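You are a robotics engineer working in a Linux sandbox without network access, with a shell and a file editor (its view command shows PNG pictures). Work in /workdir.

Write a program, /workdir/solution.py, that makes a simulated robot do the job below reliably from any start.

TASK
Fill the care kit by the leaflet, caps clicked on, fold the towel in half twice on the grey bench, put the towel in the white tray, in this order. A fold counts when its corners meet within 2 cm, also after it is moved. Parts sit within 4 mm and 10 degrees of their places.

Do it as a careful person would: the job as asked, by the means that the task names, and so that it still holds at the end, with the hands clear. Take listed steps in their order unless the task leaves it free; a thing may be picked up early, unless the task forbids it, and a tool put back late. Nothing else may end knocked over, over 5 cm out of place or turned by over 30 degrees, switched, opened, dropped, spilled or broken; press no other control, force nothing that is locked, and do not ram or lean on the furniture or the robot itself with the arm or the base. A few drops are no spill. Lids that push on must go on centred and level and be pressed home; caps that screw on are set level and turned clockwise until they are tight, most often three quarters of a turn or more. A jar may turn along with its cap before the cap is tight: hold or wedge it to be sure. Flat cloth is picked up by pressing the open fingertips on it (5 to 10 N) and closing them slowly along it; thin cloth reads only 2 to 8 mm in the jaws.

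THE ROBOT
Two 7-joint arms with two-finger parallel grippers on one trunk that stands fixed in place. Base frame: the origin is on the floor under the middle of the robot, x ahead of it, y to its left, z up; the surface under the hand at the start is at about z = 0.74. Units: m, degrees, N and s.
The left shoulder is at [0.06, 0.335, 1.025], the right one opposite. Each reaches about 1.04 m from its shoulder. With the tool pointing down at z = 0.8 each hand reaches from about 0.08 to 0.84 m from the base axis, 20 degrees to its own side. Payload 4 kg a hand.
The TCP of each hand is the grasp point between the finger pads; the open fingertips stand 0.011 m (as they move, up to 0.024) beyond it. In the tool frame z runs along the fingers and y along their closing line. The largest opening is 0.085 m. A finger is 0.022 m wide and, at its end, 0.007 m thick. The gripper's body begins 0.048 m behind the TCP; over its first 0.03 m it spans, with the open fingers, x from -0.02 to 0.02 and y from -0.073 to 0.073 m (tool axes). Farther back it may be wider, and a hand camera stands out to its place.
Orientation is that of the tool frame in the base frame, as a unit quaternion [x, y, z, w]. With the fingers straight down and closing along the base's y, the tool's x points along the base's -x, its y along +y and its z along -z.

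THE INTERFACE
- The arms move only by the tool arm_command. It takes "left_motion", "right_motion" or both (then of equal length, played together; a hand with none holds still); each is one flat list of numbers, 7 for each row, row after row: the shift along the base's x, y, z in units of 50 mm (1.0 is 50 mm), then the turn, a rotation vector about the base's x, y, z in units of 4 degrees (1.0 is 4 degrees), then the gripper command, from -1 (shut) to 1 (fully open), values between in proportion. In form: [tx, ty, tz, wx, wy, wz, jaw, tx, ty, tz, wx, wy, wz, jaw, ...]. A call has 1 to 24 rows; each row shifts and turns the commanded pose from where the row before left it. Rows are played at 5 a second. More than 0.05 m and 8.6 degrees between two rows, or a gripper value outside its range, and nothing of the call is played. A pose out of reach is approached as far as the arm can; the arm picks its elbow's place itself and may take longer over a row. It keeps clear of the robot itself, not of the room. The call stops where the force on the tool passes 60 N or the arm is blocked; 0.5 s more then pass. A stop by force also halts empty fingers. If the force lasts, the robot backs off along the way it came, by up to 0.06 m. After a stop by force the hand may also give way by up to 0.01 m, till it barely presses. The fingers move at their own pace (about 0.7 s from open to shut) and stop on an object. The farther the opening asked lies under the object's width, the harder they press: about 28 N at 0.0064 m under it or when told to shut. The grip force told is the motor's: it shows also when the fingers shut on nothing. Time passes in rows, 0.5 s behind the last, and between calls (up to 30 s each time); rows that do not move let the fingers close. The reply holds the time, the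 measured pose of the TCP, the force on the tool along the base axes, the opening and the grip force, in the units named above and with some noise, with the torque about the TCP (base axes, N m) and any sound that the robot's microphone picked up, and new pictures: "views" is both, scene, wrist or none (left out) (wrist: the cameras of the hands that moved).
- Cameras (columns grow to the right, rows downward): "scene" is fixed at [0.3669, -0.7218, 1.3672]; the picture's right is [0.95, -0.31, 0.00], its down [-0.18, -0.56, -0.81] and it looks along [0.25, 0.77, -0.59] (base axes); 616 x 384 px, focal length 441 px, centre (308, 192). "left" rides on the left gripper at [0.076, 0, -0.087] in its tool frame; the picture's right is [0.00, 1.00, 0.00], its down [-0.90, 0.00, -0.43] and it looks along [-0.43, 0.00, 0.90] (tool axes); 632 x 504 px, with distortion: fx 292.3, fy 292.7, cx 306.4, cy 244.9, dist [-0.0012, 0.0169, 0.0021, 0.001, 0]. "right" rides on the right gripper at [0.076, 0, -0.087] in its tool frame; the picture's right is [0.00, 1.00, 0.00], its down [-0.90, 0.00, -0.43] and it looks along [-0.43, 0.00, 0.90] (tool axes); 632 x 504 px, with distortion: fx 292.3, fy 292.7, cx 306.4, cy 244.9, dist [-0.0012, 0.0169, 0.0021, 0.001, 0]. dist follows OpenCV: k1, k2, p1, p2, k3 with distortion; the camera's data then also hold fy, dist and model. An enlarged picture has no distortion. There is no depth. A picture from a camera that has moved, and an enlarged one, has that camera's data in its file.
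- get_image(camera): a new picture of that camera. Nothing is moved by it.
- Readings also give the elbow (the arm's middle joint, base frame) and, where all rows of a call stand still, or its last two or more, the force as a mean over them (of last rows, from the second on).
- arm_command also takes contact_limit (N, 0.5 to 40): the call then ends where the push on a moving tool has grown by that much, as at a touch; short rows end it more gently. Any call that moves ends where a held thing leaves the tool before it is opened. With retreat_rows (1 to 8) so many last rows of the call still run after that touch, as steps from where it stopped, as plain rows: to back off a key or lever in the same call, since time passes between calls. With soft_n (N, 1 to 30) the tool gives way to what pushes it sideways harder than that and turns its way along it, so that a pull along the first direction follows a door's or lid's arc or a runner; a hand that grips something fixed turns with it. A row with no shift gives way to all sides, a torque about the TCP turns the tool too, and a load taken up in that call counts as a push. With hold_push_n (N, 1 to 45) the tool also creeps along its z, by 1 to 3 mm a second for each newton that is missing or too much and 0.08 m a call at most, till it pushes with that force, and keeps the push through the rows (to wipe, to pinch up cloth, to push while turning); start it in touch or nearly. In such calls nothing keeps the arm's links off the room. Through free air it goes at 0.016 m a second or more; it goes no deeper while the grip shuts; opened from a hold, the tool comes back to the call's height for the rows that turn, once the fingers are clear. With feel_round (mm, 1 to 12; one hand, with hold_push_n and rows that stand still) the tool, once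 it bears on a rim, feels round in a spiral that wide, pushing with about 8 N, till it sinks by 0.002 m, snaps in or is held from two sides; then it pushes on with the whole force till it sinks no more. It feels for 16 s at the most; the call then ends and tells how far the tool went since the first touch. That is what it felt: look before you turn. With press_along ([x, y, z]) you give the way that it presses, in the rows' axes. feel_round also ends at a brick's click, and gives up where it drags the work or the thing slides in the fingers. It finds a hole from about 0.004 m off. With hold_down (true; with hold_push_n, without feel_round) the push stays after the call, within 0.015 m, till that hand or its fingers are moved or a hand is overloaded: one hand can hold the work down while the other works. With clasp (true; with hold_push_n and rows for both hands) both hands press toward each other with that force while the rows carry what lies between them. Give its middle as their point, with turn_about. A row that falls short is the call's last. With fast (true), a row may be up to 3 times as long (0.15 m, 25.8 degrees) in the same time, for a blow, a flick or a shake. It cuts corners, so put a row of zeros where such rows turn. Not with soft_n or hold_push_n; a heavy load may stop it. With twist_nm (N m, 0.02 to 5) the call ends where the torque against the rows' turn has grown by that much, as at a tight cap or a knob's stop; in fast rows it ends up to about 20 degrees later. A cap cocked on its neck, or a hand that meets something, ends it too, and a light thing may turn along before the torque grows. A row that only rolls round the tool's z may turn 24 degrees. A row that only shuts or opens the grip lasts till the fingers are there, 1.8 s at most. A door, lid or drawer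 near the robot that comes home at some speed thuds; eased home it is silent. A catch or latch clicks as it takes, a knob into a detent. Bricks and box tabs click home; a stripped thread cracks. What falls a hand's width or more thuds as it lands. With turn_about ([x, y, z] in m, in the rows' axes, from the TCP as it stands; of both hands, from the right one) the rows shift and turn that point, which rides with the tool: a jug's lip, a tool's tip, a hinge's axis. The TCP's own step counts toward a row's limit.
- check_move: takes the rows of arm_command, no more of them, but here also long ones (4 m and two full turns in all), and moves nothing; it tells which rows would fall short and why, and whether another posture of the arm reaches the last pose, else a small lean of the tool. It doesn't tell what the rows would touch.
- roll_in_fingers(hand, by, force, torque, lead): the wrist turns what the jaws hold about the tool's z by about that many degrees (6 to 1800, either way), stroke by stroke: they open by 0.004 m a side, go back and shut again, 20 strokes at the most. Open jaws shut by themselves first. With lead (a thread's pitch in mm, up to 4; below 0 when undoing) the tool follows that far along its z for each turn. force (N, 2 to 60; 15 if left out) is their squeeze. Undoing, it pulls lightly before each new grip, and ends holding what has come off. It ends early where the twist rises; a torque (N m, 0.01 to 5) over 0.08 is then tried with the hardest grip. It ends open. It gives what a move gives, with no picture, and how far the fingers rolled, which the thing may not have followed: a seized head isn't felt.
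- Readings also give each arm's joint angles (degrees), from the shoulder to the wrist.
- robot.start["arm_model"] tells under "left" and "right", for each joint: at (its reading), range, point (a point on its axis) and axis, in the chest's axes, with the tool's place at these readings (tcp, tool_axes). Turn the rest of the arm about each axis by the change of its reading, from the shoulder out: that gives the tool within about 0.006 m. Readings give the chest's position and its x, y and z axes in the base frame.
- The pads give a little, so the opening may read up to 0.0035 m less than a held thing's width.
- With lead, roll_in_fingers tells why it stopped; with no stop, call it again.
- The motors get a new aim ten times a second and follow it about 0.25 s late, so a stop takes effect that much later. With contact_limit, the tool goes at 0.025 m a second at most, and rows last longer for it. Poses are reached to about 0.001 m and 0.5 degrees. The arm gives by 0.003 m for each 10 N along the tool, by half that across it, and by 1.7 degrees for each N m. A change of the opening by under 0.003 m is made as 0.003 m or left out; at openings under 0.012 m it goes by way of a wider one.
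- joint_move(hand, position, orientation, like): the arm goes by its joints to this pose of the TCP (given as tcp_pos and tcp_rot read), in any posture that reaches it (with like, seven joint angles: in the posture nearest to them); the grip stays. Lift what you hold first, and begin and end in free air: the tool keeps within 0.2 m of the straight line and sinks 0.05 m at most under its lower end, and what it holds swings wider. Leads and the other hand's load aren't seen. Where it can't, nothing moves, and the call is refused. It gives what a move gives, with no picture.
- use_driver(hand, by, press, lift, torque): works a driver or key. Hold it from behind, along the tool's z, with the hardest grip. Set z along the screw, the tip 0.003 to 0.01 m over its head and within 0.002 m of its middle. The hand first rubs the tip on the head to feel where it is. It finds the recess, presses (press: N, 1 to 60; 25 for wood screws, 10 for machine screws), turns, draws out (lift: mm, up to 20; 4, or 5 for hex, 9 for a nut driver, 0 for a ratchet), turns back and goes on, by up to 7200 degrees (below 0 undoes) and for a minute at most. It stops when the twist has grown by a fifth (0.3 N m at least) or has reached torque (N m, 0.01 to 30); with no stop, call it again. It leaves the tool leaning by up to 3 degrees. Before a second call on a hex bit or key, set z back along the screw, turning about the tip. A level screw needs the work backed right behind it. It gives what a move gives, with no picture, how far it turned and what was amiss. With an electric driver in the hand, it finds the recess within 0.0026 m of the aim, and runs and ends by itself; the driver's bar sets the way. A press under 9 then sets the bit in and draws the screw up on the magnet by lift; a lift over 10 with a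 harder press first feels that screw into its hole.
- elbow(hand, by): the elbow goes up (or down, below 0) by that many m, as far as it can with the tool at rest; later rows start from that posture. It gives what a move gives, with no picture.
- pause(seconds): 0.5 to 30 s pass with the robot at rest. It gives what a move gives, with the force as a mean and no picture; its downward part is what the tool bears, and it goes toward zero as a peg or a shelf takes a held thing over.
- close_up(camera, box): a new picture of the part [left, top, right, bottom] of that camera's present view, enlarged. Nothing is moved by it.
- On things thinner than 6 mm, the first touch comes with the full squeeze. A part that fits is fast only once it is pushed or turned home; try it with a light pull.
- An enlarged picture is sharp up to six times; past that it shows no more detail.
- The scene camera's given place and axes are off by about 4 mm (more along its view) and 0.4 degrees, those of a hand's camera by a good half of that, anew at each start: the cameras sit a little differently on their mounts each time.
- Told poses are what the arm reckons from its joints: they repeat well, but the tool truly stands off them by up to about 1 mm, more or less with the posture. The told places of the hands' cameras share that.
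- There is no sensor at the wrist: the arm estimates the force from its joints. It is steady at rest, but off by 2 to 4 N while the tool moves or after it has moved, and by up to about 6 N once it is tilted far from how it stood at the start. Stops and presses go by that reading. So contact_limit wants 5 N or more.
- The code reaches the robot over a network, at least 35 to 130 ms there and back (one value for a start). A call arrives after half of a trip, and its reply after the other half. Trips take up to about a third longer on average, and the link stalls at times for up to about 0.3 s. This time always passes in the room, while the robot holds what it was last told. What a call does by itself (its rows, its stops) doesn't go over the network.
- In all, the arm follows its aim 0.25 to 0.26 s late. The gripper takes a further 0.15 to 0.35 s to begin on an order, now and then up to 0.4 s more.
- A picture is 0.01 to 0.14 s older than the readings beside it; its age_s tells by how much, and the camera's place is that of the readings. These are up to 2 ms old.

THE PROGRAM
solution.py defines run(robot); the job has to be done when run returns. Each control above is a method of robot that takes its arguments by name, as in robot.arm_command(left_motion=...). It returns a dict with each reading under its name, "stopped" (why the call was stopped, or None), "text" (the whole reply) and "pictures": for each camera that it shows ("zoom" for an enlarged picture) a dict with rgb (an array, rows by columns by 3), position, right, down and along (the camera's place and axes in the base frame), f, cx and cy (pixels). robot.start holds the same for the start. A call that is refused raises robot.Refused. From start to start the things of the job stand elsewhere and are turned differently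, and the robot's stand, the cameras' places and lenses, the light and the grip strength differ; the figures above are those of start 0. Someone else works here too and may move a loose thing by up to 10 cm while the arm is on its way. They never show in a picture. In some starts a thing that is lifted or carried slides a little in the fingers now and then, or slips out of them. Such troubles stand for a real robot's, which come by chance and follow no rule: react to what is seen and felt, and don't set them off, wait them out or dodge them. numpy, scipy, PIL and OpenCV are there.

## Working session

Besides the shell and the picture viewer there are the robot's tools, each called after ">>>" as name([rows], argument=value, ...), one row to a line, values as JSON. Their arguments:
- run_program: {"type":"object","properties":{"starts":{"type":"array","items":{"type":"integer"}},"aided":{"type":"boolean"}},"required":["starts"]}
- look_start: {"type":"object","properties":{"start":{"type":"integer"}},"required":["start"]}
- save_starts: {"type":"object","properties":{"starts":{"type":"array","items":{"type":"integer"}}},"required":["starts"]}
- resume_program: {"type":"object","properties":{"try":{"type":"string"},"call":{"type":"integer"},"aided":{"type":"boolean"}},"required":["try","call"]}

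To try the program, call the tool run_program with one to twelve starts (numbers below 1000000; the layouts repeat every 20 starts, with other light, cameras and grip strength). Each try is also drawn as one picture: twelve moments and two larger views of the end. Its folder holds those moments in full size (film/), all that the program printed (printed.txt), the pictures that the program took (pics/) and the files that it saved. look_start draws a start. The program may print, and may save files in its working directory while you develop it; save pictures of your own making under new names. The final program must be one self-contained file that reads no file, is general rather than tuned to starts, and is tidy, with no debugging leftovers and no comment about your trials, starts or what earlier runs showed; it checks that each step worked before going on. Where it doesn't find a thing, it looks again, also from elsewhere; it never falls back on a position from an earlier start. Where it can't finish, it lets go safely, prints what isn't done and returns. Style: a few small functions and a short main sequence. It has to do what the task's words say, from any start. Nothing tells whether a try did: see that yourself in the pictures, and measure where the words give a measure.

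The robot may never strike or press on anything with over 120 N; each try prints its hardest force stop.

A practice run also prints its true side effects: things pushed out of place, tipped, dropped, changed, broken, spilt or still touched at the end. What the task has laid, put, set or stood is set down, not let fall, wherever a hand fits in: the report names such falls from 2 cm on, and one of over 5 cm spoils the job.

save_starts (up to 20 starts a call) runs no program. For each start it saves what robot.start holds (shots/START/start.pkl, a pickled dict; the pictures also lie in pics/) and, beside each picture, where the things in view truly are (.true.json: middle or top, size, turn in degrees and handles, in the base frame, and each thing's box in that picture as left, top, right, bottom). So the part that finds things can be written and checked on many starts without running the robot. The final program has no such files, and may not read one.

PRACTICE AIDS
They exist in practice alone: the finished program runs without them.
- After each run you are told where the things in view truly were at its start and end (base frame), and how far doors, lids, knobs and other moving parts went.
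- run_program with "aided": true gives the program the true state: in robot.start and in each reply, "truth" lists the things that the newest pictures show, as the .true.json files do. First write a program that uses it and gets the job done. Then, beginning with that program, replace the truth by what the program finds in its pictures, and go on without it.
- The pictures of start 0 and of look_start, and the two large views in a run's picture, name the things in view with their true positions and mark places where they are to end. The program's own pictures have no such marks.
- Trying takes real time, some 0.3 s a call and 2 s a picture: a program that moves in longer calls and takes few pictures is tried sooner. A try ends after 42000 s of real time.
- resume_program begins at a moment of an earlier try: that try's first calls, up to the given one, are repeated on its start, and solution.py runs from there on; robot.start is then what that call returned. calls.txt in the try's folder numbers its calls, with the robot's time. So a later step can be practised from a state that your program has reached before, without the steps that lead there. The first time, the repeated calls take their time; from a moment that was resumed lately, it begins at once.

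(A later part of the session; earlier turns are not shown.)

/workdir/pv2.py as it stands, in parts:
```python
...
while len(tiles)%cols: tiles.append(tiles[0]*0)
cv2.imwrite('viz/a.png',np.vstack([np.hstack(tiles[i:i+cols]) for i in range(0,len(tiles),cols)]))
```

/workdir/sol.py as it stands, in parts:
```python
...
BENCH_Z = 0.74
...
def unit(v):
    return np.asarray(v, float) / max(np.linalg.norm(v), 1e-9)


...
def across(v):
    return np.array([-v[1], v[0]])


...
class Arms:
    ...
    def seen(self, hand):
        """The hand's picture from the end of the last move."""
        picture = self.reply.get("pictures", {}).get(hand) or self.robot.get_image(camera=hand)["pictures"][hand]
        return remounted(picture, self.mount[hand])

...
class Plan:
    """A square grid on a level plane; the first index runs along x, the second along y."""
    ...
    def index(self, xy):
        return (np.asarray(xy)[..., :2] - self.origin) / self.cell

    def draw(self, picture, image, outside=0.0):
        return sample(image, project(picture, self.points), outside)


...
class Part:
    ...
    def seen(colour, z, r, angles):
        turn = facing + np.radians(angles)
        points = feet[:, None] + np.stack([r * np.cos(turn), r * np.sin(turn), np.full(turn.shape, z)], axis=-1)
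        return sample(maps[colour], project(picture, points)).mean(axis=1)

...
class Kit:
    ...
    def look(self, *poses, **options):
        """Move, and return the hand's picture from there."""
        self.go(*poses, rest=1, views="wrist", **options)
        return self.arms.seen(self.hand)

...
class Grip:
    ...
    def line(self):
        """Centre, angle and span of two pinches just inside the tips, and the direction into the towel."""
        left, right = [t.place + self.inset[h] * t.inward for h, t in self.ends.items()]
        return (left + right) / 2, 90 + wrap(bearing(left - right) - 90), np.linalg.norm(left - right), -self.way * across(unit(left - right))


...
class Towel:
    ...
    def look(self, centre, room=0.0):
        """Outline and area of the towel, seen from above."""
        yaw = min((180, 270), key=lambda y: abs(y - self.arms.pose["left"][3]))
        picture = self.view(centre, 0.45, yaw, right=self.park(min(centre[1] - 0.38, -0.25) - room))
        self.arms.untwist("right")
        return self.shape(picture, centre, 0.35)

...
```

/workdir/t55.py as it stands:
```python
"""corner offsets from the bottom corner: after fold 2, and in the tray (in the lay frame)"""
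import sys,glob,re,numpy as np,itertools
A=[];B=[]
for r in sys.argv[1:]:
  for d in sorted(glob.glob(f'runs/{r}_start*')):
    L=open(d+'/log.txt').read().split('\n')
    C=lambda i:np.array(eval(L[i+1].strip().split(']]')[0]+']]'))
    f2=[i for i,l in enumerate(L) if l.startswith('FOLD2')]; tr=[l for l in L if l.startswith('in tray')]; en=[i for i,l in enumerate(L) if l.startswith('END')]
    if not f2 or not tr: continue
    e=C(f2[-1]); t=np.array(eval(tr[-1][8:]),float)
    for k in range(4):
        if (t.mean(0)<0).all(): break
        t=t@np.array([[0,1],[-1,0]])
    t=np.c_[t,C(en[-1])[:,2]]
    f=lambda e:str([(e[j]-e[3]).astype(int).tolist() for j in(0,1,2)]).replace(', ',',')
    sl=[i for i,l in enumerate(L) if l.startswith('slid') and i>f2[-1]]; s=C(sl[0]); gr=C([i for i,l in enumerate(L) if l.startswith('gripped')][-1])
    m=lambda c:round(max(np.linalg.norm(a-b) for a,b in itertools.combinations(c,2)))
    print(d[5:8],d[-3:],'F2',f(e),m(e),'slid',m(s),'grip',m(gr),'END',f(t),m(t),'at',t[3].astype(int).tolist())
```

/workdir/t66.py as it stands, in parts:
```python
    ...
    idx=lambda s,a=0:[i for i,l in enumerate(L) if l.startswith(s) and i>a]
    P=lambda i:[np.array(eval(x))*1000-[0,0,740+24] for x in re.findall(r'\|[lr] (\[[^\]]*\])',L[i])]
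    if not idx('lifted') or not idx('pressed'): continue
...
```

```bash
cd /workdir; cat > t67.py <<'EOF'
"""corner 1 through the second flat pass (relative to the bench's left edge / the seen tip)"""
import sys,glob,json,re,numpy as np,itertools,dev
f=lambda v:','.join(str(int(round(x))) for x in v)
rows=[]
for r in sys.argv[1:]:
  for d in sorted(glob.glob(f'runs/{r}_start*')):
    L=open(d+'/log.txt').read().split('\n')
    C=lambda i:np.array(eval(L[i+1].strip().split(']]')[0]+']]'))
    idx=lambda s,a=0:[i for i,l in enumerate(L) if l.startswith(s) and i>a]
    h=idx('held')
    if len(h)<2 or len([i for i in idx('pressed') if i<h[1]])!=1: continue
    n=int(d[-3:])%20; left=(dev.BENCH[n][1]+0.6425)*1000
    sl=[i for i in idx('slid',h[0]) if i<h[1]]; fi=[i for i in idx('find') if i<sl[0]][-1]
    tip=eval(L[[j for j in range(fi,sl[0]) if L[j].startswith('   corner')][0]][10:])
    t=min(tip,key=lambda t:t[0][0]-t[0][1]); un=idx('under',sl[0])[0]; gr=idx('gripped',un)[0]
    tcp=np.array(eval(re.findall(r'\|l (\[[^\]]*\])',L[gr])[0]))*1000; o=[tcp[0],left,0]
    lo=[L[j].split('off')[1].strip().replace(' ','') for j in range(gr,h[1]) if 'left off' in L[j]]
    ed=[L[j].split()[1:] for j in range(sl[0],un) if L[j].startswith('   edge')]
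    f1=idx('FOLD1'); k=C(f1[0]) if f1 else None
    rows.append(f"{n:2d} {d[5:8]} tip a{t[1]:3d} q{t[2]:.2f} n{len(tip)} c1-tip {f(C(fi)[1]-[*t[0],0]):10s} slid {f(C(sl[0])[1]-o):12s} under {f(C(un)[1]-o):12s} grip {f(C(gr)[1]-o):12s} {lo[0]:18s} seen {ed[0][2]} {len(sl)} F1 {f(k[1]-k[2]) if f1 else ''}")
print('\n'.join(sorted(rows)))
EOF
python3 t67.py 070 077 080 082
```

```text
 0 070 tip a 83 q0.80 n1 c1-tip 3,0,1      slid -25,16,-9    under -22,16,16    grip -19,18,16    [[-20,0,-22]]w1.9  seen 0.012 1 F1 -3,-4,0
 0 077 tip a 84 q0.65 n1 c1-tip 3,1,1      slid -26,10,-13   under -26,-2,16    grip -24,8,15     [[-24,2,-13]]w2.0  seen 0.01 1 F1 -4,-6,0
 0 080 tip a 84 q0.71 n1 c1-tip 1,0,1      slid -27,16,-9    under -25,16,13    grip -24,16,17    [[-25,1,-22]]w2.0  seen 0.01 1 F1 3,7,0
 1 070 tip a 82 q0.79 n1 c1-tip 4,1,1      slid -26,16,-10   under -23,16,17    grip -21,18,17    [[-21,1,-22]]w1.9  seen 0.013 1 F1 3,-7,2
 1 080 tip a 92 q0.82 n1 c1-tip 1,3,1      slid -24,14,-14   under -22,14,10    grip -21,18,17    [[-22,1,-24]]w2.0  seen 0.017 1 F1 -3,1,1
 2 070 tip a 81 q0.76 n1 c1-tip 0,0,1      slid -25,17,-10   under -24,16,17    grip -20,19,19    [[-21,3,-24]]w1.9  seen 0.013 1 F1 -4,-1,2
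 2 077 tip a 86 q0.84 n1 c1-tip 0,5,1      slid -33,11,-15   under -30,8,8      grip -28,20,10    [[-25,-7,-24]]w2.0 seen 0.009 1 F1 -3,-5,1
 3 070 tip a 93 q0.51 n1 c1-tip -2,-1,1    slid -24,17,-9    under -22,14,11    grip -22,12,5     [[-21,-8,-13]]w2.1 seen 0.019 1 F1 6,-7,1
 3 077 tip a 96 q0.58 n1 c1-tip 3,-3,1     slid -25,14,-3    under -23,10,14    grip -11,-2,22    [[-10,12,-5]]w2.0  seen 0.016 1 F1 11,-7,11
 3 082 tip a 97 q0.40 n1 c1-tip 6,10,6     slid 10,-17,18    under 7,-29,17     grip 9,-29,16     [[10,15,23]]w2.0   seen 0.016 1 F1 50,-39,15
 3 082 tip a 97 q0.48 n1 c1-tip 0,2,6      slid -22,17,2     under -16,4,27     grip 5,-14,20     [[5,14,6]]w2.1     seen 0.019 1 F1 26,-29,16
 4 070 tip a 83 q0.81 n1 c1-tip 3,-1,1     slid -28,20,-6    under -22,16,22    grip -19,18,18    [[-20,2,-23]]w1.9  seen 0.017 1 F1 0,-1,2
 5 070 tip a113 q0.05 n2 c1-tip 6,5,1      slid -21,16,-9    under -18,11,14    grip -20,18,18    [[-20,2,-23]]w2.0  seen 0.012 1 F1 -1,-6,2
 5 082 tip a 84 q0.85 n1 c1-tip 3,-1,1     slid -26,15,-9    under -22,16,11    grip -23,17,16    [[-24,0,-23]]w1.5  seen 0.014 1 F1 0,-4,2
 6 082 tip a 82 q0.51 n1 c1-tip 0,1,1      slid -24,15,-11   under -18,19,3     grip -18,20,4     [[-19,-12,-20]]w1.6 seen 0.019 1 F1 10,1,1
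 7 070 tip a 80 q0.61 n1 c1-tip 3,1,1      slid -26,16,-14   under -22,18,18    grip -21,19,18    [[-21,2,-24]]w2.0  seen 0.009 1 F1 -6,-2,2
 8 070 tip a 81 q0.67 n1 c1-tip 4,0,1      slid -27,17,-2    under -24,10,20    grip -22,12,16    [[-23,2,-18]]w2.1  seen 0.013 1 F1 -1,0,2
 9 082 tip a 99 q0.78 n1 c1-tip 0,4,1      slid -28,16,-8    under -18,16,0     grip -23,20,2     [[-21,-14,-20]]w1.6 seen 0.016 1 F1 -10,-12,-2
10 070 tip a 91 q0.90 n1 c1-tip 2,3,1      slid -30,15,-17   under -28,9,19     grip -25,12,15    [[-24,1,-17]]w2.0  seen 0.012 1 F1 2,2,1
10 080 tip a 91 q0.96 n1 c1-tip -1,0,1     slid -29,14,-13   under -25,5,11     grip -24,9,14     [[-25,1,-14]]w2.1  seen 0.013 1 F1 4,-11,2
11 070 tip a 87 q0.84 n1 c1-tip 4,2,5      slid -25,18,-6    under -21,7,22     grip -21,11,15    [[-22,1,-15]]w1.9  seen 0.013 1 F1 -3,-10,4
11 080 tip a 95 q0.43 n1 c1-tip 4,6,6      slid -24,24,-8    under -19,18,25    grip -19,22,19    [[-20,2,-27]]w1.9  seen 0.018 1 F1 -2,-6,5
11 082 tip a 89 q0.79 n1 c1-tip 3,1,5      slid 2,3,4        under -18,24,15    grip -18,27,9     [[-20,1,-22]]w1.9  seen -0.003 2 F1 
12 077 tip a 85 q0.84 n1 c1-tip 2,3,3      slid -26,21,-2    under -22,20,7     grip -23,20,9     [[-24,-7,-23]]w1.5 seen 0.017 1 F1 0,2,2
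12 080 tip a 93 q0.46 n1 c1-tip 4,9,1      slid -24,20,-11   under -16,22,6     grip -18,23,7     [[-18,-10,-25]]w1.7 seen 0.023 1 F1 5,-4,1
12 082 tip a 94 q0.78 n1 c1-tip 7,5,1      slid -20,18,-9    under -13,17,3     grip -18,19,4     [[-19,-12,-21]]w2.0 seen 0.019 1 F1 7,-10,2
13 077 tip a 80 q0.52 n1 c1-tip 0,2,1      slid -24,16,-10   under -19,17,7     grip -25,21,16    [[-25,-1,-26]]w1.5 seen 0.019 1 F1 -3,-4,0
13 080 tip a 90 q0.35 n1 c1-tip 6,9,1      slid -25,18,-11   under -20,22,4     grip -21,22,6     [[-20,-11,-23]]w1.6 seen 0.022 1 F1 4,-7,1
13 082 tip a 91 q0.25 n1 c1-tip 4,7,1      slid -24,10,-9    under -19,13,3     grip -21,14,5     [[-20,-9,-15]]w2.0 seen 0.015 1 F1 5,-13,1
14 077 tip a 87 q0.95 n1 c1-tip 1,-1,1     slid -25,14,-11   under -22,14,14    grip -22,14,15    [[-23,0,-19]]w1.9  seen 0.014 1 F1 -7,-9,-1
14 080 tip a 89 q0.93 n1 c1-tip 3,2,1      slid -26,12,-13   under -23,8,13     grip -22,16,16    [[-22,0,-21]]w2.0  seen 0.012 1 F1 0,-13,0
15 077 tip a 99 q0.32 n2 c1-tip 3,-14,1    slid -23,7,-8     under -20,9,6      grip -19,14,4     [[-19,-10,-15]]w1.5 seen 0.018 1 F1 4,-10,3
15 082 tip a 89 q0.98 n1 c1-tip 1,1,1      slid -29,15,-3    under -24,12,10    grip -24,11,14    [[-22,0,-15]]w1.6  seen 0.013 1 F1 3,-10,2
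16 080 tip a 82 q0.58 n1 c1-tip 0,4,1      slid -27,13,-11   under -20,17,4     grip -20,18,5     [[-19,-10,-19]]w1.6 seen 0.017 1 F1 5,-11,2
16 082 tip a 85 q0.66 n1 c1-tip 4,-1,1     slid -24,12,-8    under -19,12,4     grip -19,14,4     [[-17,-10,-15]]w2.1 seen 0.015 1 F1 8,-8,2
17 077 tip a 94 q0.91 n1 c1-tip 5,5,1      slid -23,16,-9    under -14,14,1     grip -16,18,2     [[-15,-14,-20]]w1.6 seen 0.018 1 F1 7,-5,1
17 080 tip a 85 q0.42 n1 c1-tip 3,5,1      slid -25,16,-10   under -17,18,4     grip -18,18,5     [[-18,-11,-19]]w2.1 seen 0.02 1 F1 5,-5,2
17 082 tip a 90 q0.59 n1 c1-tip 3,6,1      slid -25,14,-10   under -18,18,3     grip -19,18,3     [[-18,-13,-19]]w1.6 seen 0.019 1 F1 4,-14,1
18 077 tip a 87 q0.41 n1 c1-tip 2,5,1      slid -26,16,-10   under -19,20,6     grip -19,19,6     [[-18,-10,-21]]w1.5 seen 0.021 1 F1 2,-4,2
18 080 tip a 87 q0.48 n1 c1-tip 2,5,1      slid -23,15,-10   under -16,17,5     grip -16,18,6     [[-17,-10,-20]]w1.6 seen 0.02 1 F1 9,-11,2
19 077 tip a 84 q0.36 n1 c1-tip 2,2,1      slid -22,12,-10   under -17,12,3     grip -17,14,3     [[-16,-11,-15]]w2.2 seen 0.015 1 F1 6,0,2
19 080 tip a 82 q0.81 n1 c1-tip 1,-1,1     slid -24,12,-13   under -20,12,3     grip -24,16,10    [[-23,-5,-19]]w1.6 seen 0.014 1 F1 2,2,0
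```

```bash
cd /workdir; cat > t68.py <<'EOF'
import sys,glob,re,pickle,numpy as np,cv2
from sol import *
import sol; sol.print=lambda *a:None
tiles=[];seen=set()
for d in sorted(glob.glob('runs/082_start*')+glob.glob('runs/080_start*')+glob.glob('runs/070_start*'),key=lambda d:(int(d[-3:])%20,-int(d[5:8]))):
    n=int(d[-3:])%20
    if n in seen: continue
    fs=sorted(glob.glob(d+'/snap_*look.pkl'))
    if not fs: continue
    seen.add(n); L=open(d+'/log.txt').read().split('\n'); p=[i for i,l in enumerate(L) if l.startswith('pressed')][0]
    P=[np.array(eval(x)) for x in re.findall(r'\|[lr] (\[[^\]]*\])',L[p])]
    s=pickle.load(open(fs[0],'rb')); pic=s['wide']['left']; c=s['corners']
    plan=Plan(P[0][:2]-[0.02,0.03],0.075,0.0004,BENCH_Z+0.008)
    im=np.clip(plan.draw(pic,pic['rgb'].astype(np.float32)),0,255).astype(np.uint8)[:,:,::-1].copy()
    ix=lambda q:tuple(int(v) for v in plan.index(q)[::-1])
    cv2.circle(im,ix(c[1]),4,(0,255,0),-1); u=unit(P[0][:2]-P[1][:2]); w=across(u)
    for k in(-1,1): cv2.line(im,ix(P[0][:2]+k*0.022*w-0.011*u),ix(P[0][:2]+k*0.022*w+0.011*u),(255,0,0),2)
    im=im[::-1,::-1].copy(); cv2.putText(im,f'{n}',(4,18),0,0.7,(0,0,0),2); tiles.append(im)
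while len(tiles)%5: tiles.append(tiles[0]*0)
cv2.imwrite('viz/a.png',np.vstack([np.hstack(tiles[i:i+5]) for i in range(0,len(tiles),5)]))
EOF
python3 t68.py
```

```text
(no output)
```

View /workdir/viz/a.png

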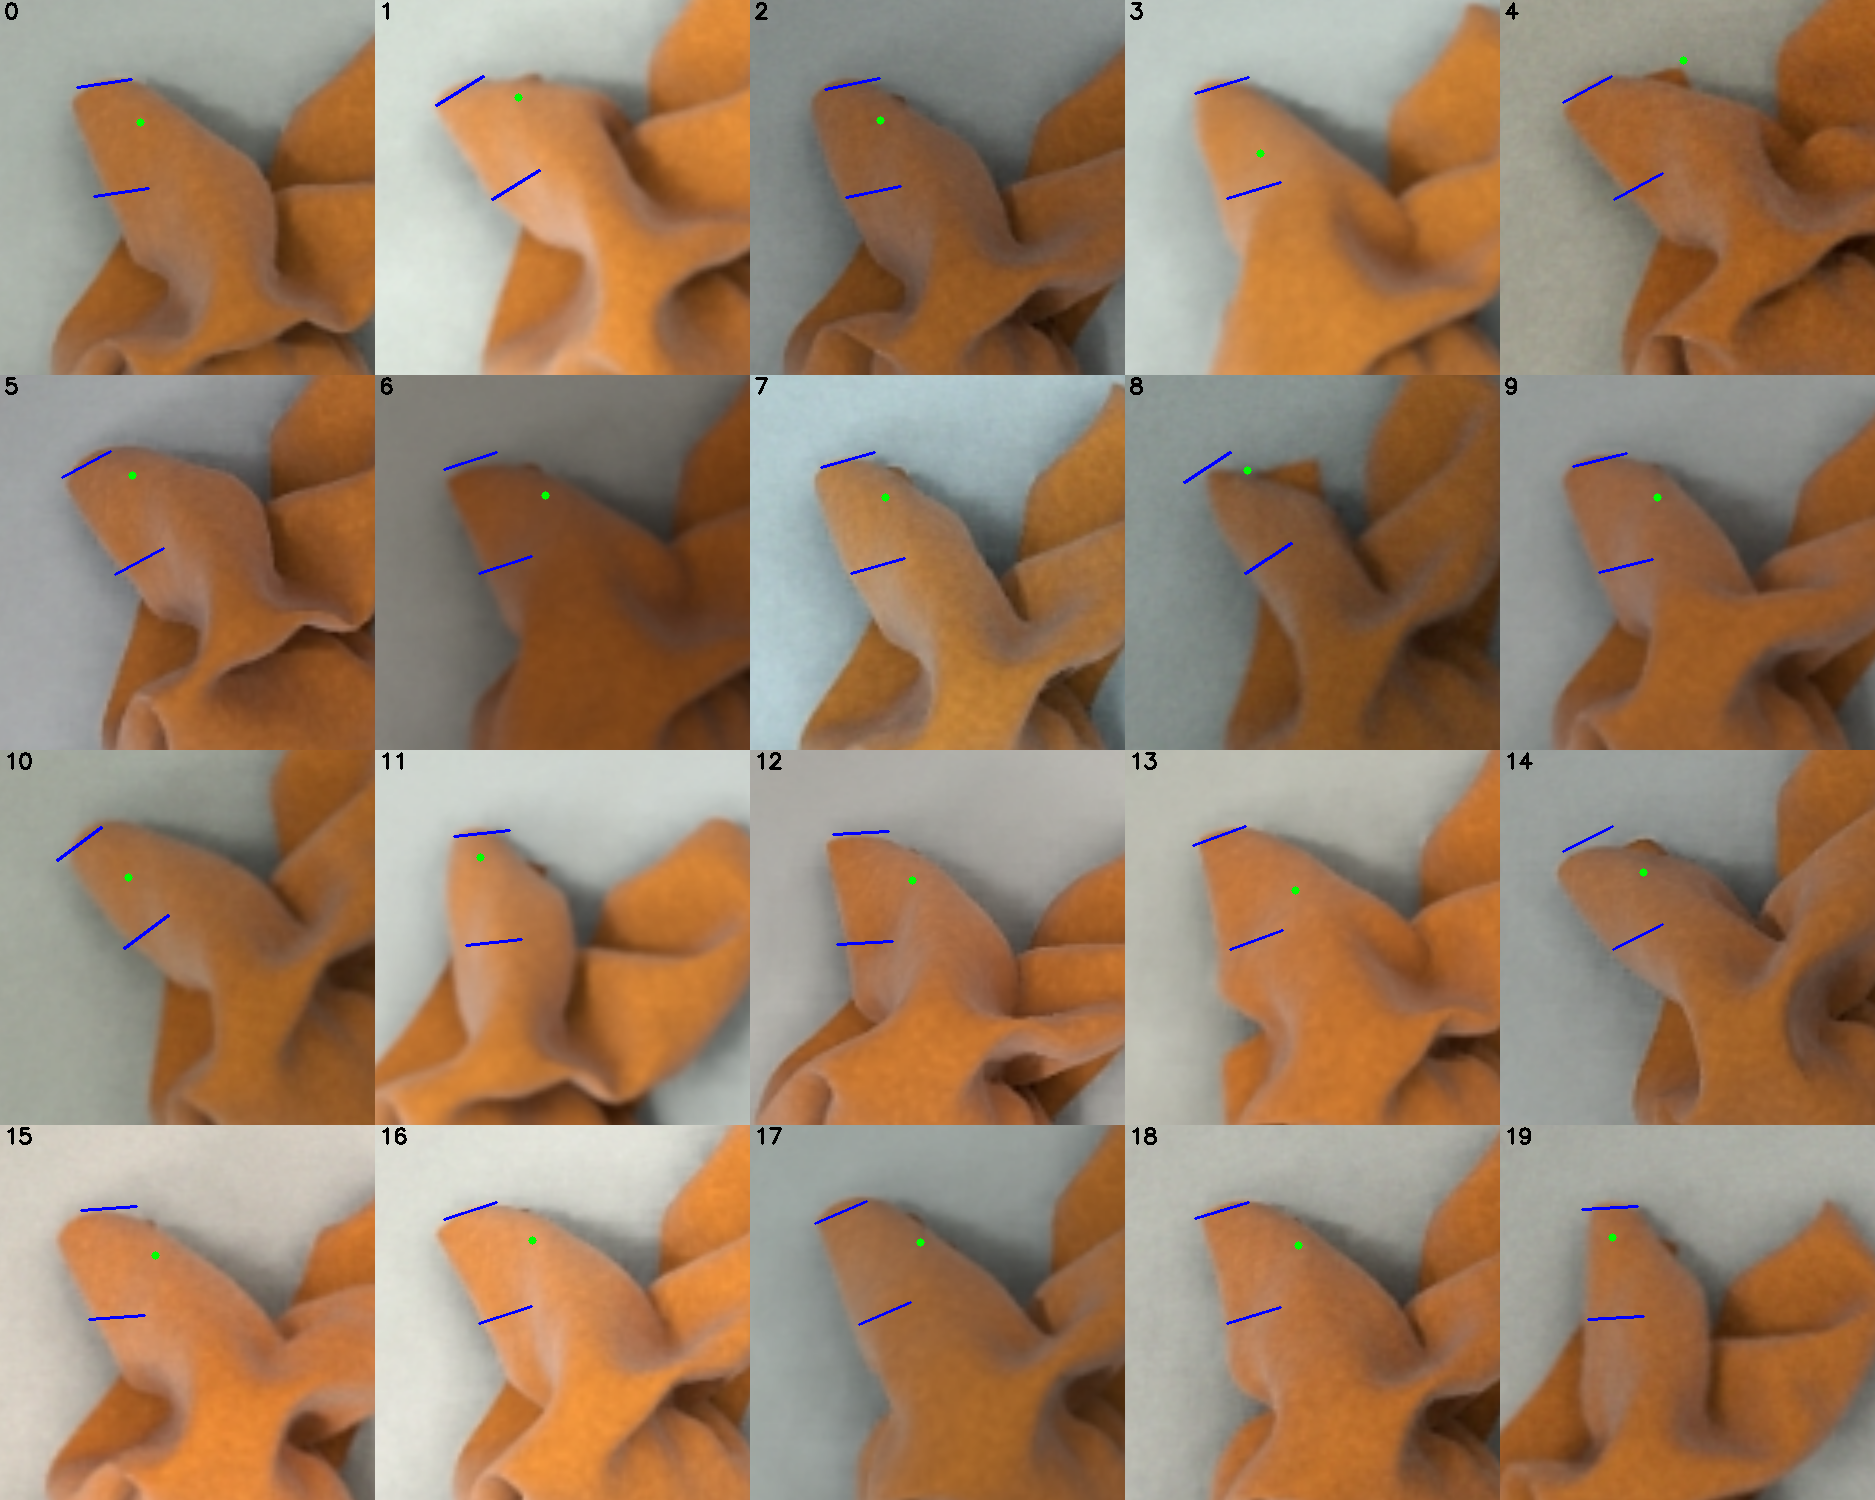

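```bash
cd /workdir; grep -n -i "inset" exp_towel1[0-9].py exp_towel9.py old_src1[0-9]/c_towel.py | cut -c1-220; grep -h "^\[(" runs/082_start*/log.txt | head -0; for d in runs/082_start* runs/080_start37[0-9] runs/070_start32[0-8]; do echo -n "$(( 10#${d: -3} % 20 )) "; grep -m1 "^\[(" $d/log.txt | cut -c1-200; done | sort -n | awk '!s[$1]++'
```

```text
exp_towel10.py:46:        grip.inset={'left':0.024,'right':0.026}; angle=grip.line()[1]
exp_towel14.py:41:# ---- pass 1 variants: along the outline, inset, to the left, bite, turn
exp_towel14.py:48:    run,inset,side,bite,turn=PINCH[CFG['v'][0]]; t=copy.copy(grip.ends['left'])
exp_towel14.py:51:    t.place=t.place-side*across(t.inward); grip.ends['left']=t; grip.inset={'left':inset,'right':0.026}
exp_towel9.py:61:    if CFG['passes']>1: grip.inset={'left':0.056,'right':0.056}
exp_towel9.py:62:    elif v=='C': grip.inset={'left':0.046,'right':0.026}
exp_towel9.py:64:        grip.inset={'left':0.024,'right':0.026}; angle=grip.line()[1]
old_src10/c_towel.py:238:    inset = {"left": 0.026, "right": 0.026}
old_src10/c_towel.py:245:        left, right = [t.place + self.inset[h] * t.inward for h, t in self.ends.items()]
old_src11/c_towel.py:253:    inset = {"left": 0.026, "right": 0.026}
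old_src11/c_towel.py:260:        left, right = [t.place + self.inset[h] * t.inward for h, t in self.ends.items()]
old_src12/c_towel.py:265:    inset = {"left": 0.026, "right": 0.026}
old_src12/c_towel.py:272:        left, right = [t.place + self.inset[h] * t.inward for h, t in self.ends.items()]
old_src13/c_towel.py:267:    inset = {"left": 0.026, "right": 0.026}
old_src13/c_towel.py:274:        left, right = [t.place + self.inset[h] * t.inward for h, t in self.ends.items()]
old_src14/c_towel.py:273:    inset = {"left": 0.026, "right": 0.026}
old_src14/c_towel.py:280:        left, right = [t.place + self.inset[h] * t.inward for h, t in self.ends.items()]
old_src15/c_towel.py:272:    inset = {"left": 0.026, "right": 0.026}
old_src15/c_towel.py:279:        left, right = [t.place + self.inset[h] * t.inward for h, t in self.ends.items()]
old_src16/c_towel.py:279:    inset = {"left": 0.026, "right": 0.026}
old_src16/c_towel.py:286:        left, right = [t.place + self.inset[h] * t.inward for h, t in self.ends.items()]
old_src17/c_towel.py:283:    inset = {"left": 0.026, "right": 0.026}
old_src17/c_towel.py:290:        left, right = [t.place + self.inset[h] * t.inward for h, t in self.ends.items()]
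old_src18/c_towel.py:284:    inset = {"left": 0.026, "right": 0.026}
old_src18/c_towel.py:291:        left, right = [t.place + self.inset[h] * t.inward for h, t in self.ends.items()]
old_src19/c_towel.py:282:    inset = {"left": 0.026, "right": 0.026}
old_src19/c_towel.py:289:        left, right = [t.place + self.inset[h] * t.inward for h, t in self.ends.items()]
0 [([507.0, 92.0], 101, 0.49), ([723.0, 100.0], 82, 0.32), ([692.0, 230.0], 53, 0.0), ([597.0, 236.0], 117, 0.02), ([566.0, 231.0], 113, 0.04), ([483.0, 159.0], 98, 0.82)]
1 [([416.0, -29.0], 96, 0.25), ([598.0, -3.0], 122, 0.06), ([629.0, 33.0], 78, 0.53), ([562.0, 150.0], 63, 0.09), ([441.0, 126.0], 98, 0.38), ([389.0, 45.0], 114, 0.19)]
2 [([431.0, 3.0], 100, 0.47), ([616.0, -34.0], 116, 0.14), ([654.0, -7.0], 81, 0.58), ([628.0, 126.0], 47, 0.0), ([526.0, 138.0], 108, 0.18), ([410.0, 73.0], 87, 0.94)]
3 [([521.0, -13.0], 101, 0.47), ([735.0, 26.0], 81, 0.6), ([700.0, 138.0], 46, 0.0), ([577.0, 136.0], 115, 0.07), ([484.0, 49.0], 96, 0.9)]
4 [([415.0, -29.0], 94, 0.44), ([628.0, 26.0], 81, 0.57), ([556.0, 153.0], 61, 0.03), ([437.0, 119.0], 121, 0.0), ([381.0, 41.0], 111, 0.28)]
5 [([398.0, -50.0], 96, 0.38), ([603.0, 7.0], 82, 0.33), ([543.0, 120.0], 55, 0.0), ([444.0, 106.0], 112, 0.02), ([418.0, 94.0], 121, 0.0), ([370.0, 23.0], 118, 0.09)]
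6 [([422.0, 145.0], 93, 0.84), ([603.0, 146.0], 122, 0.06), ([638.0, 179.0], 81, 0.72), ([587.0, 309.0], 57, 0.01), ([464.0, 292.0], 99, 0.2), ([394.0, 218.0], 105, 0.48)]
7 [([450.0, -50.0], 100, 0.34), ([638.0, -63.0], 121, 0.05), ([667.0, -33.0], 83, 0.79), ([632.0, 58.0], 120, 0.0), ([634.0, 89.0], 47, 0.0), ([524.0, 97.0], 101, 0.13), ([500.0, 86.0], 113, 0.03), ([42
8 [([331.0, -68.0], 100, 0.24), ([534.0, 11.0], 77, 0.54), ([479.0, 64.0], 122, 0.01), ([472.0, 104.0], 69, 0.21), ([369.0, 92.0], 121, 0.02), ([339.0, 77.0], 119, 0.01), ([292.0, -7.0], 110, 0.27)]
9 [([471.0, 92.0], 100, 0.24), ([654.0, 68.0], 124, 0.05), ([688.0, 93.0], 80, 0.65), ([656.0, 227.0], 52, 0.0), ([557.0, 232.0], 109, 0.06), ([458.0, 167.0], 114, 0.18)]
10 [([332.0, -144.0], 97, 0.32), ([533.0, -53.0], 77, 0.44), ([457.0, 50.0], 41, 0.0), ([351.0, 20.0], 111, 0.02), ([328.0, 2.0], 124, 0.0), ([290.0, -82.0], 115, 0.16)]
11 [([260.0, -27.0], 97, 0.39), ([432.0, -67.0], 118, 0.06), ([472.0, -45.0], 81, 0.25), ([468.0, 57.0], 54, 0.0), ([334.0, 107.0], 99, 0.22), ([252.0, 54.0], 107, 0.43)]
12 [([352.0, 69.0], 94, 0.36), ([531.0, 9.0], 113, 0.18), ([569.0, 28.0], 81, 0.66), ([560.0, 169.0], 57, 0.02), ([468.0, 191.0], 114, 0.01), ([439.0, 194.0], 106, 0.03), ([357.0, 148.0], 113, 0.22)]
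13 [([443.0, -56.0], 95, 0.51), ([627.0, -44.0], 117, 0.14), ([656.0, -11.0], 83, 0.76), ([616.0, 110.0], 61, 0.04), ([480.0, 97.0], 120, 0.09), ([416.0, 20.0], 109, 0.38)]
14 [([437.0, -30.0], 82, 0.85), ([619.0, 59.0], 79, 0.36), ([553.0, 174.0], 56, 0.01), ([458.0, 148.0], 118, 0.07), ([391.0, 27.0], 114, 0.23)]
15 [([384.0, -8.0], 92, 0.9), ([556.0, -36.0], 112, 0.12), ([591.0, -11.0], 92, 0.75), ([568.0, 131.0], 49, 0.0), ([470.0, 136.0], 93, 0.06), ([446.0, 128.0], 106, 0.05), ([368.0, 70.0], 99, 0.77)]
16 [([546.0, -33.0], 97, 0.34), ([733.0, -29.0], 119, 0.08), ([761.0, 2.0], 80, 0.61), ([711.0, 127.0], 56, 0.0), ([613.0, 120.0], 108, 0.05), ([523.0, 39.0], 117, 0.09)]
17 [([512.0, 62.0], 98, 0.22), ([698.0, 73.0], 116, 0.13), ([729.0, 105.0], 78, 0.51), ([679.0, 231.0], 50, 0.0), ([546.0, 206.0], 125, 0.0), ([487.0, 131.0], 119, 0.09)]
18 [([346.0, 119.0], 95, 0.33), ([526.0, 119.0], 117, 0.14), ([562.0, 149.0], 79, 0.66), ([522.0, 274.0], 56, 0.0), ([416.0, 271.0], 108, 0.08), ([387.0, 263.0], 121, 0.01), ([324.0, 192.0], 120, 0.1)]
19 [([360.0, 108.0], 102, 0.32), ([542.0, 59.0], 114, 0.18), ([575.0, 85.0], 89, 0.83), ([575.0, 180.0], 48, 0.0), ([441.0, 234.0], 105, 0.24), ([344.0, 175.0], 97, 0.86)]
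```

```bash
cd /workdir; sed -n 41,62p exp_towel14.py | cut -c1-330; cat > t69.py <<'EOF'
import sys,glob,re,numpy as np
f=lambda v:','.join(str(int(round(x))) for x in v)
for d in sorted(glob.glob('runs/053_start*')):
    L=open(d+'/log.txt').read().split('\n')
    C=lambda i:np.array(eval(L[i+1].strip().split(']]')[0]+']]'))
    idx=lambda s,a=0:[i for i,l in enumerate(L) if l.startswith(s) and i>a]
    P=lambda i:[np.array(eval(x))*1000-[0,0,740+24] for x in re.findall(r'\|[lr] (\[[^\]]*\])',L[i])]
    p=idx('pressed')[0]; sh=idx('shut',p)[0]; li=idx('lifted',p); lk=idx('look',p)
    print(int(d[-3:])%20,L[0][:30],'pinch-c1',f((P(p)[0]-C(p)[1])[:2]),re.findall(r' w([\d.]+)',L[sh]),'lifted',li and li[0]<lk[0] and f(C(li[0])[1]-P(li[0])[0]),L[lk[0]][:16],'P',len(idx('pressed')),[l[:50] for l in L[:lk[0]] if 'SPOILT' in l])
EOF
python3 t69.py
```

```text
# ---- pass 1 variants: along the outline, inset, to the left, bite, turn
PINCH={'F':(0,0.037,0.0,0.07,0),'A':(0,0.03,0.013,0.044,0),'G':(22,0.022,0.0,0.044,-90),'P':(50,0.022,0.0,0.044,-90)}
real_lay_out=Towel.lay_out
def lay_out(self,grip,hold):
    CFG['towel']=self
    if CFG.get('passed'): return real_lay_out(self,grip,hold)
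    CFG['passed']=True; arms=self.arms
    run,inset,side,bite,turn=PINCH[CFG['v'][0]]; t=copy.copy(grip.ends['left'])
    if run:
        t.place=CFG['points'][(t.index+run)%len(CFG['points'])]; t.inward=across(line_through(stretch_of(CFG['points'],t.index+run-12,24))[1])
    t.place=t.place-side*across(t.inward); grip.ends['left']=t; grip.inset={'left':inset,'right':0.026}
    centre,angle,hold.span,inward=grip.line(); plain=hold.poses; bites={'left':bite,'right':BITE}
    def poses(centre,angle,up,opening=0.0,tilt=(0.0,0.0)):
        p=plain(centre,angle,up,opening,tilt); w=bite if opening else 0.0
        if turn: p['left']=level_pose('left',hold.point('left',centre,angle),up,angle+180+turn,w,-heading(angle)*np.linalg.norm(tilt) if opening else tilt)
        else: p['left']=touch_pose(hold.point('left',centre,angle),up,p['left'][3],p['left'][4:6],w)
        return p
    hold.poses=poses; ways={'left':-heading(angle) if turn else inward,'right':inward}
    above,near=self.approach(hold,centre,angle)
    arms.move(above,step=0.05)
    for hand in HANDS: arms.untwist(hand)
    arms.move(near,step=0.05,rest=1)
0 VARIANT Fp pinch-c1 -13,3 ['3.2', '3.5'] lifted 21,-15,-1 look area 0.0625 P 2 []
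1 VARIANT Aa pinch-c1 -27,21 ['1.9', '7.9'] lifted 35,-19,-45 look area 0.0717 P 1 []
2 VARIANT Gl pinch-c1 3,1 ['4.7', '6.8'] lifted -9,-1,-6 look area 0.0539 P 2 []
3 VARIANT Pp pinch-c1 -11,-4 ['4.8', '3.6'] lifted 14,0,-6 look area 0.0485 P 2 []
4 VARIANT Fa pinch-c1 -22,13 ['4.3', '3.2'] lifted 3,-20,-7 look area 0.0693 P 1 []
9 VARIANT Al pinch-c1 -20,28 ['3.2', '7.9'] lifted 17,-40,-11 look area 0.0697 P 1 []
13 VARIANT Gp pinch-c1 4,11 ['8.4', '6.8'] lifted -23,1,-7 look area 0.0699 P 1 []
14 VARIANT Pa pinch-c1 -16,-6 ['6.4', '3.2'] lifted 8,0,-1 look area 0.0385 P 3 []
15 VARIANT Fl pinch-c1 -7,3 ['8.9', '10.1'] lifted 0,-14,-7 look area 0.0734 P 1 []
16 VARIANT Ap pinch-c1 -21,21 ['3.0', '3.3'] lifted 16,-22,-13 look area 0.0642 P 1 []
17 VARIANT Ga pinch-c1 1,17 ['5.3', '8.7'] lifted 0,6,-10 look area 0.0522 P 2 []
19 VARIANT Pl pinch-c1 -52,-5 ['6.7', '3.2'] lifted 44,17,-86 look area 0.0494 P 2 []
```

```bash
cd /workdir; python3 t55.py 082 | sed 's/slid.*END/END/'; grep -h "stack err" runs/082_start*/log.txt; grep -n "near err\|^Beginning\|   edge\|left off\|right off\|^look\|span" runs/082_start391/log.txt | cut -c1-140; grep -n "^look\|^\[(\|SPOILT" runs/082_start394/log.txt | cut -c1-160
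```

```text
082 343 F2 [[-9,-3,6],[26,23,2],[3,3,5]] 44 END [[-8,-4,5],[27,31,2],[2,12,5]] 50 at [-81, -84, 1]
082 383 F2 [[-3,1,1],[20,27,2],[-2,3,3]] 35 END [[-2,-1,1],[20,30,3],[-7,11,1]] 38 at [-80, -80, 1]
082 385 F2 [[-5,-1,4],[2,-3,6],[2,-1,7]] 8 END [[-7,-1,5],[-5,8,5],[-7,13,5]] 16 at [-77, -82, 1]
082 386 F2 [[-4,-4,2],[6,0,11],[-4,3,7]] 14 END [[-11,-1,3],[-4,3,10],[-9,12,6]] 16 at [-83, -86, 1]
082 389 F2 [[-3,-10,9],[5,-9,19],[17,-22,4]] 28 END [[-3,-13,7],[8,-2,19],[21,-12,5]] 25 at [-81, -66, 1]
082 392 F2 [[4,-10,2],[-3,-1,11],[1,-8,10]] 15 END [[7,-10,5],[-7,7,8],[-2,4,8]] 22 at [-82, -75, 1]
082 393 F2 [[1,-11,3],[11,0,11],[10,-14,11]] 20 END [[3,-9,5],[-1,1,9],[5,-3,8]] 11 at [-79, -75, 1]
082 394 F2 [[2,-10,0],[-1,-9,8],[7,-13,9]] 17 END [[4,-10,1],[0,0,10],[6,0,11]] 14 at [-82, -74, 1]
082 395 F2 [[-7,-3,4],[1,-10,8],[-3,-10,10]] 14 END [[-6,-1,6],[0,-1,9],[-6,1,11]] 13 at [-76, -75, 1]
082 396 F2 [[-3,-2,4],[12,-7,11],[4,-10,14]] 18 END [[-3,-2,3],[4,-5,9],[0,0,8]] 11 at [-81, -72, 1]
082 397 F2 [[-9,-3,1],[0,7,12],[0,-4,12]] 17 END [[-9,-5,1],[-5,13,11],[-2,5,10]] 21 at [-78, -80, 1]
   stack err [[0, -1], [-3, -2]]
   stack err [[-2, 0], [1, -1]]
   stack err [[-3, 0], [0, -1]]
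   stack err [[-2, 1], [-4, -1]]
   stack err [[-2, -4], [-3, -11]]
   stack err [[-4, -1], [-2, -3]]
   stack err [[-6, -2], [-1, -9]]
   stack err [[-11, -3], [-1, -9]]
   stack err [[2, -1], [-2, -2]]
   stack err [[-2, 0], [-2, -1]]
   stack err [[-9, -4], [1, -5]]
4:look area 0.0223 t23.9 real29 stop=None |l [0.31, 0.017, 1.093] F[0.3, -0.3, 0.2] w85.1 |r [0.481, -0.362, 1.02] F[1.5, -0.4, -0.2] w85.1
15:span 0.157
18:look area 0.0726 t62.6 real232 stop=None |l [0.434, 0.009, 1.092] F[-0.4, 0.2, 0.4] w85.1 |r [0.48, -0.311, 1.021] F[1.2, -0.1, 0.1] w85.
32:    right off [[-22, 0, -19]] w 1.9
40:   edge -0.001 overhang 0.022 0.022
45:    left off [[-27, 1, -23]] w 1.9
50:span 0.249
57:look area 0.0846 t149.8 real594 stop=None |l [0.432, 0.008, 1.092] F[0.3, 0.3, 1.2] w85.1 |r [0.48, -0.309, 1.02] F[0.5, 0.3, -1.0] w85.1
71:    right off [[-11, 0, -28]] w 1.5
79:   edge 0.013 overhang -0.003 -0.003
84:   edge 0.0 overhang 0.018 0.018
89:    left off [[-20, 1, -22]] w 1.9
94:span 0.227
99:   near err [([1, -1], 'z', 3, 'gap', 1), ([2, 1], 'z', 1, 'gap', 1)] 293
102:   near err [([1, -1], 'z', 3, 'gap', 2), ([2, 1], 'z', 1, 'gap', 1)] 294
105:Beginning anew: the corners are not clean
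108:look area 0.0773 t255.2 real1114 stop=None |l [0.432, 0.009, 1.094] F[-0.3, 0.4, 0.1] w85.1 |r [0.48, -0.311, 1.02] F[0.4, 0.7, -0.9] w8
122:    right off [[-26, 1, -21]] w 1.9
130:   edge 0.0 overhang 0.024 0.024
135:    left off [[-26, 4, -24]] w 1.9
140:span 0.245
147:look area 0.0840 t345.7 real1437 stop=None |l [0.432, 0.008, 1.092] F[-0.7, 0.8, 0.7] w85.1 |r [0.48, -0.31, 1.02] F[1.0, -0.7, 0.1] w84
4:look area 0.0219 t24.4 real30 stop=None |l [0.443, 0.07, 1.092] F[1.2, 0.7, -0.3] w85.1 |r [0.48, -0.311, 1.019] F[0.9, 0.4, 0.0] w85.1
6:[([437.0, -30.0], 82, 0.85), ([619.0, 59.0], 79, 0.36), ([553.0, 174.0], 56, 0.01), ([458.0, 148.0], 118, 0.07), ([391.0, 27.0], 114, 0.23)]
18:look area 0.0655 t62.8 real199 stop=None |l [0.509, 0.108, 1.091] F[0.4, 0.3, -0.7] w83.2 |r [0.481, -0.252, 1.021] F[1.1, 1.1, 0.2] w83.5
20:[([376.0, 40.0], 86, 0.93), ([637.0, 265.0], 98, 0.67), ([364.0, 300.0], 64, 0.01), ([358.0, 278.0], 106, 0.0)]
31:look area 0.0787 t97.6 real348 stop=None |l [0.508, 0.108, 1.092] F[0.1, -0.2, -1.1] w85.1 |r [0.481, -0.252, 1.019] F[-1.7, 2.4, -0.4] w84.8
33:[([364.0, 6.0], 78, 0.69), ([636.0, 16.0], 87, 0.95), ([659.0, 300.0], 65, 0.08), ([357.0, 293.0], 81, 0.62)]
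70:look area 0.0859 t187.6 real699 stop=None |l [0.507, 0.107, 1.093] F[1.4, 0.3, -0.7] w85.1 |r [0.48, -0.25, 1.021] F[0.0, 0.4, 0.9] w85.1
72:[([364.0, 42.0], 87, 0.93), ([664.0, 42.0], 78, 0.63), ([663.0, 333.0], 83, 0.84), ([363.0, 334.0], 89, 0.95)]
109:look area 0.0842 t277.6 real1062 stop=None |l [0.506, 0.109, 1.093] F[0.4, -0.1, -1.2] w84.8 |r [0.48, -0.25, 1.02] F[-0.3, 1.1, -0.9] w85.1
111:[([388.0, 19.0], 79, 0.74), ([682.0, 40.0], 80, 0.69), ([668.0, 322.0], 90, 0.98), ([368.0, 307.0], 87, 0.83)]
```

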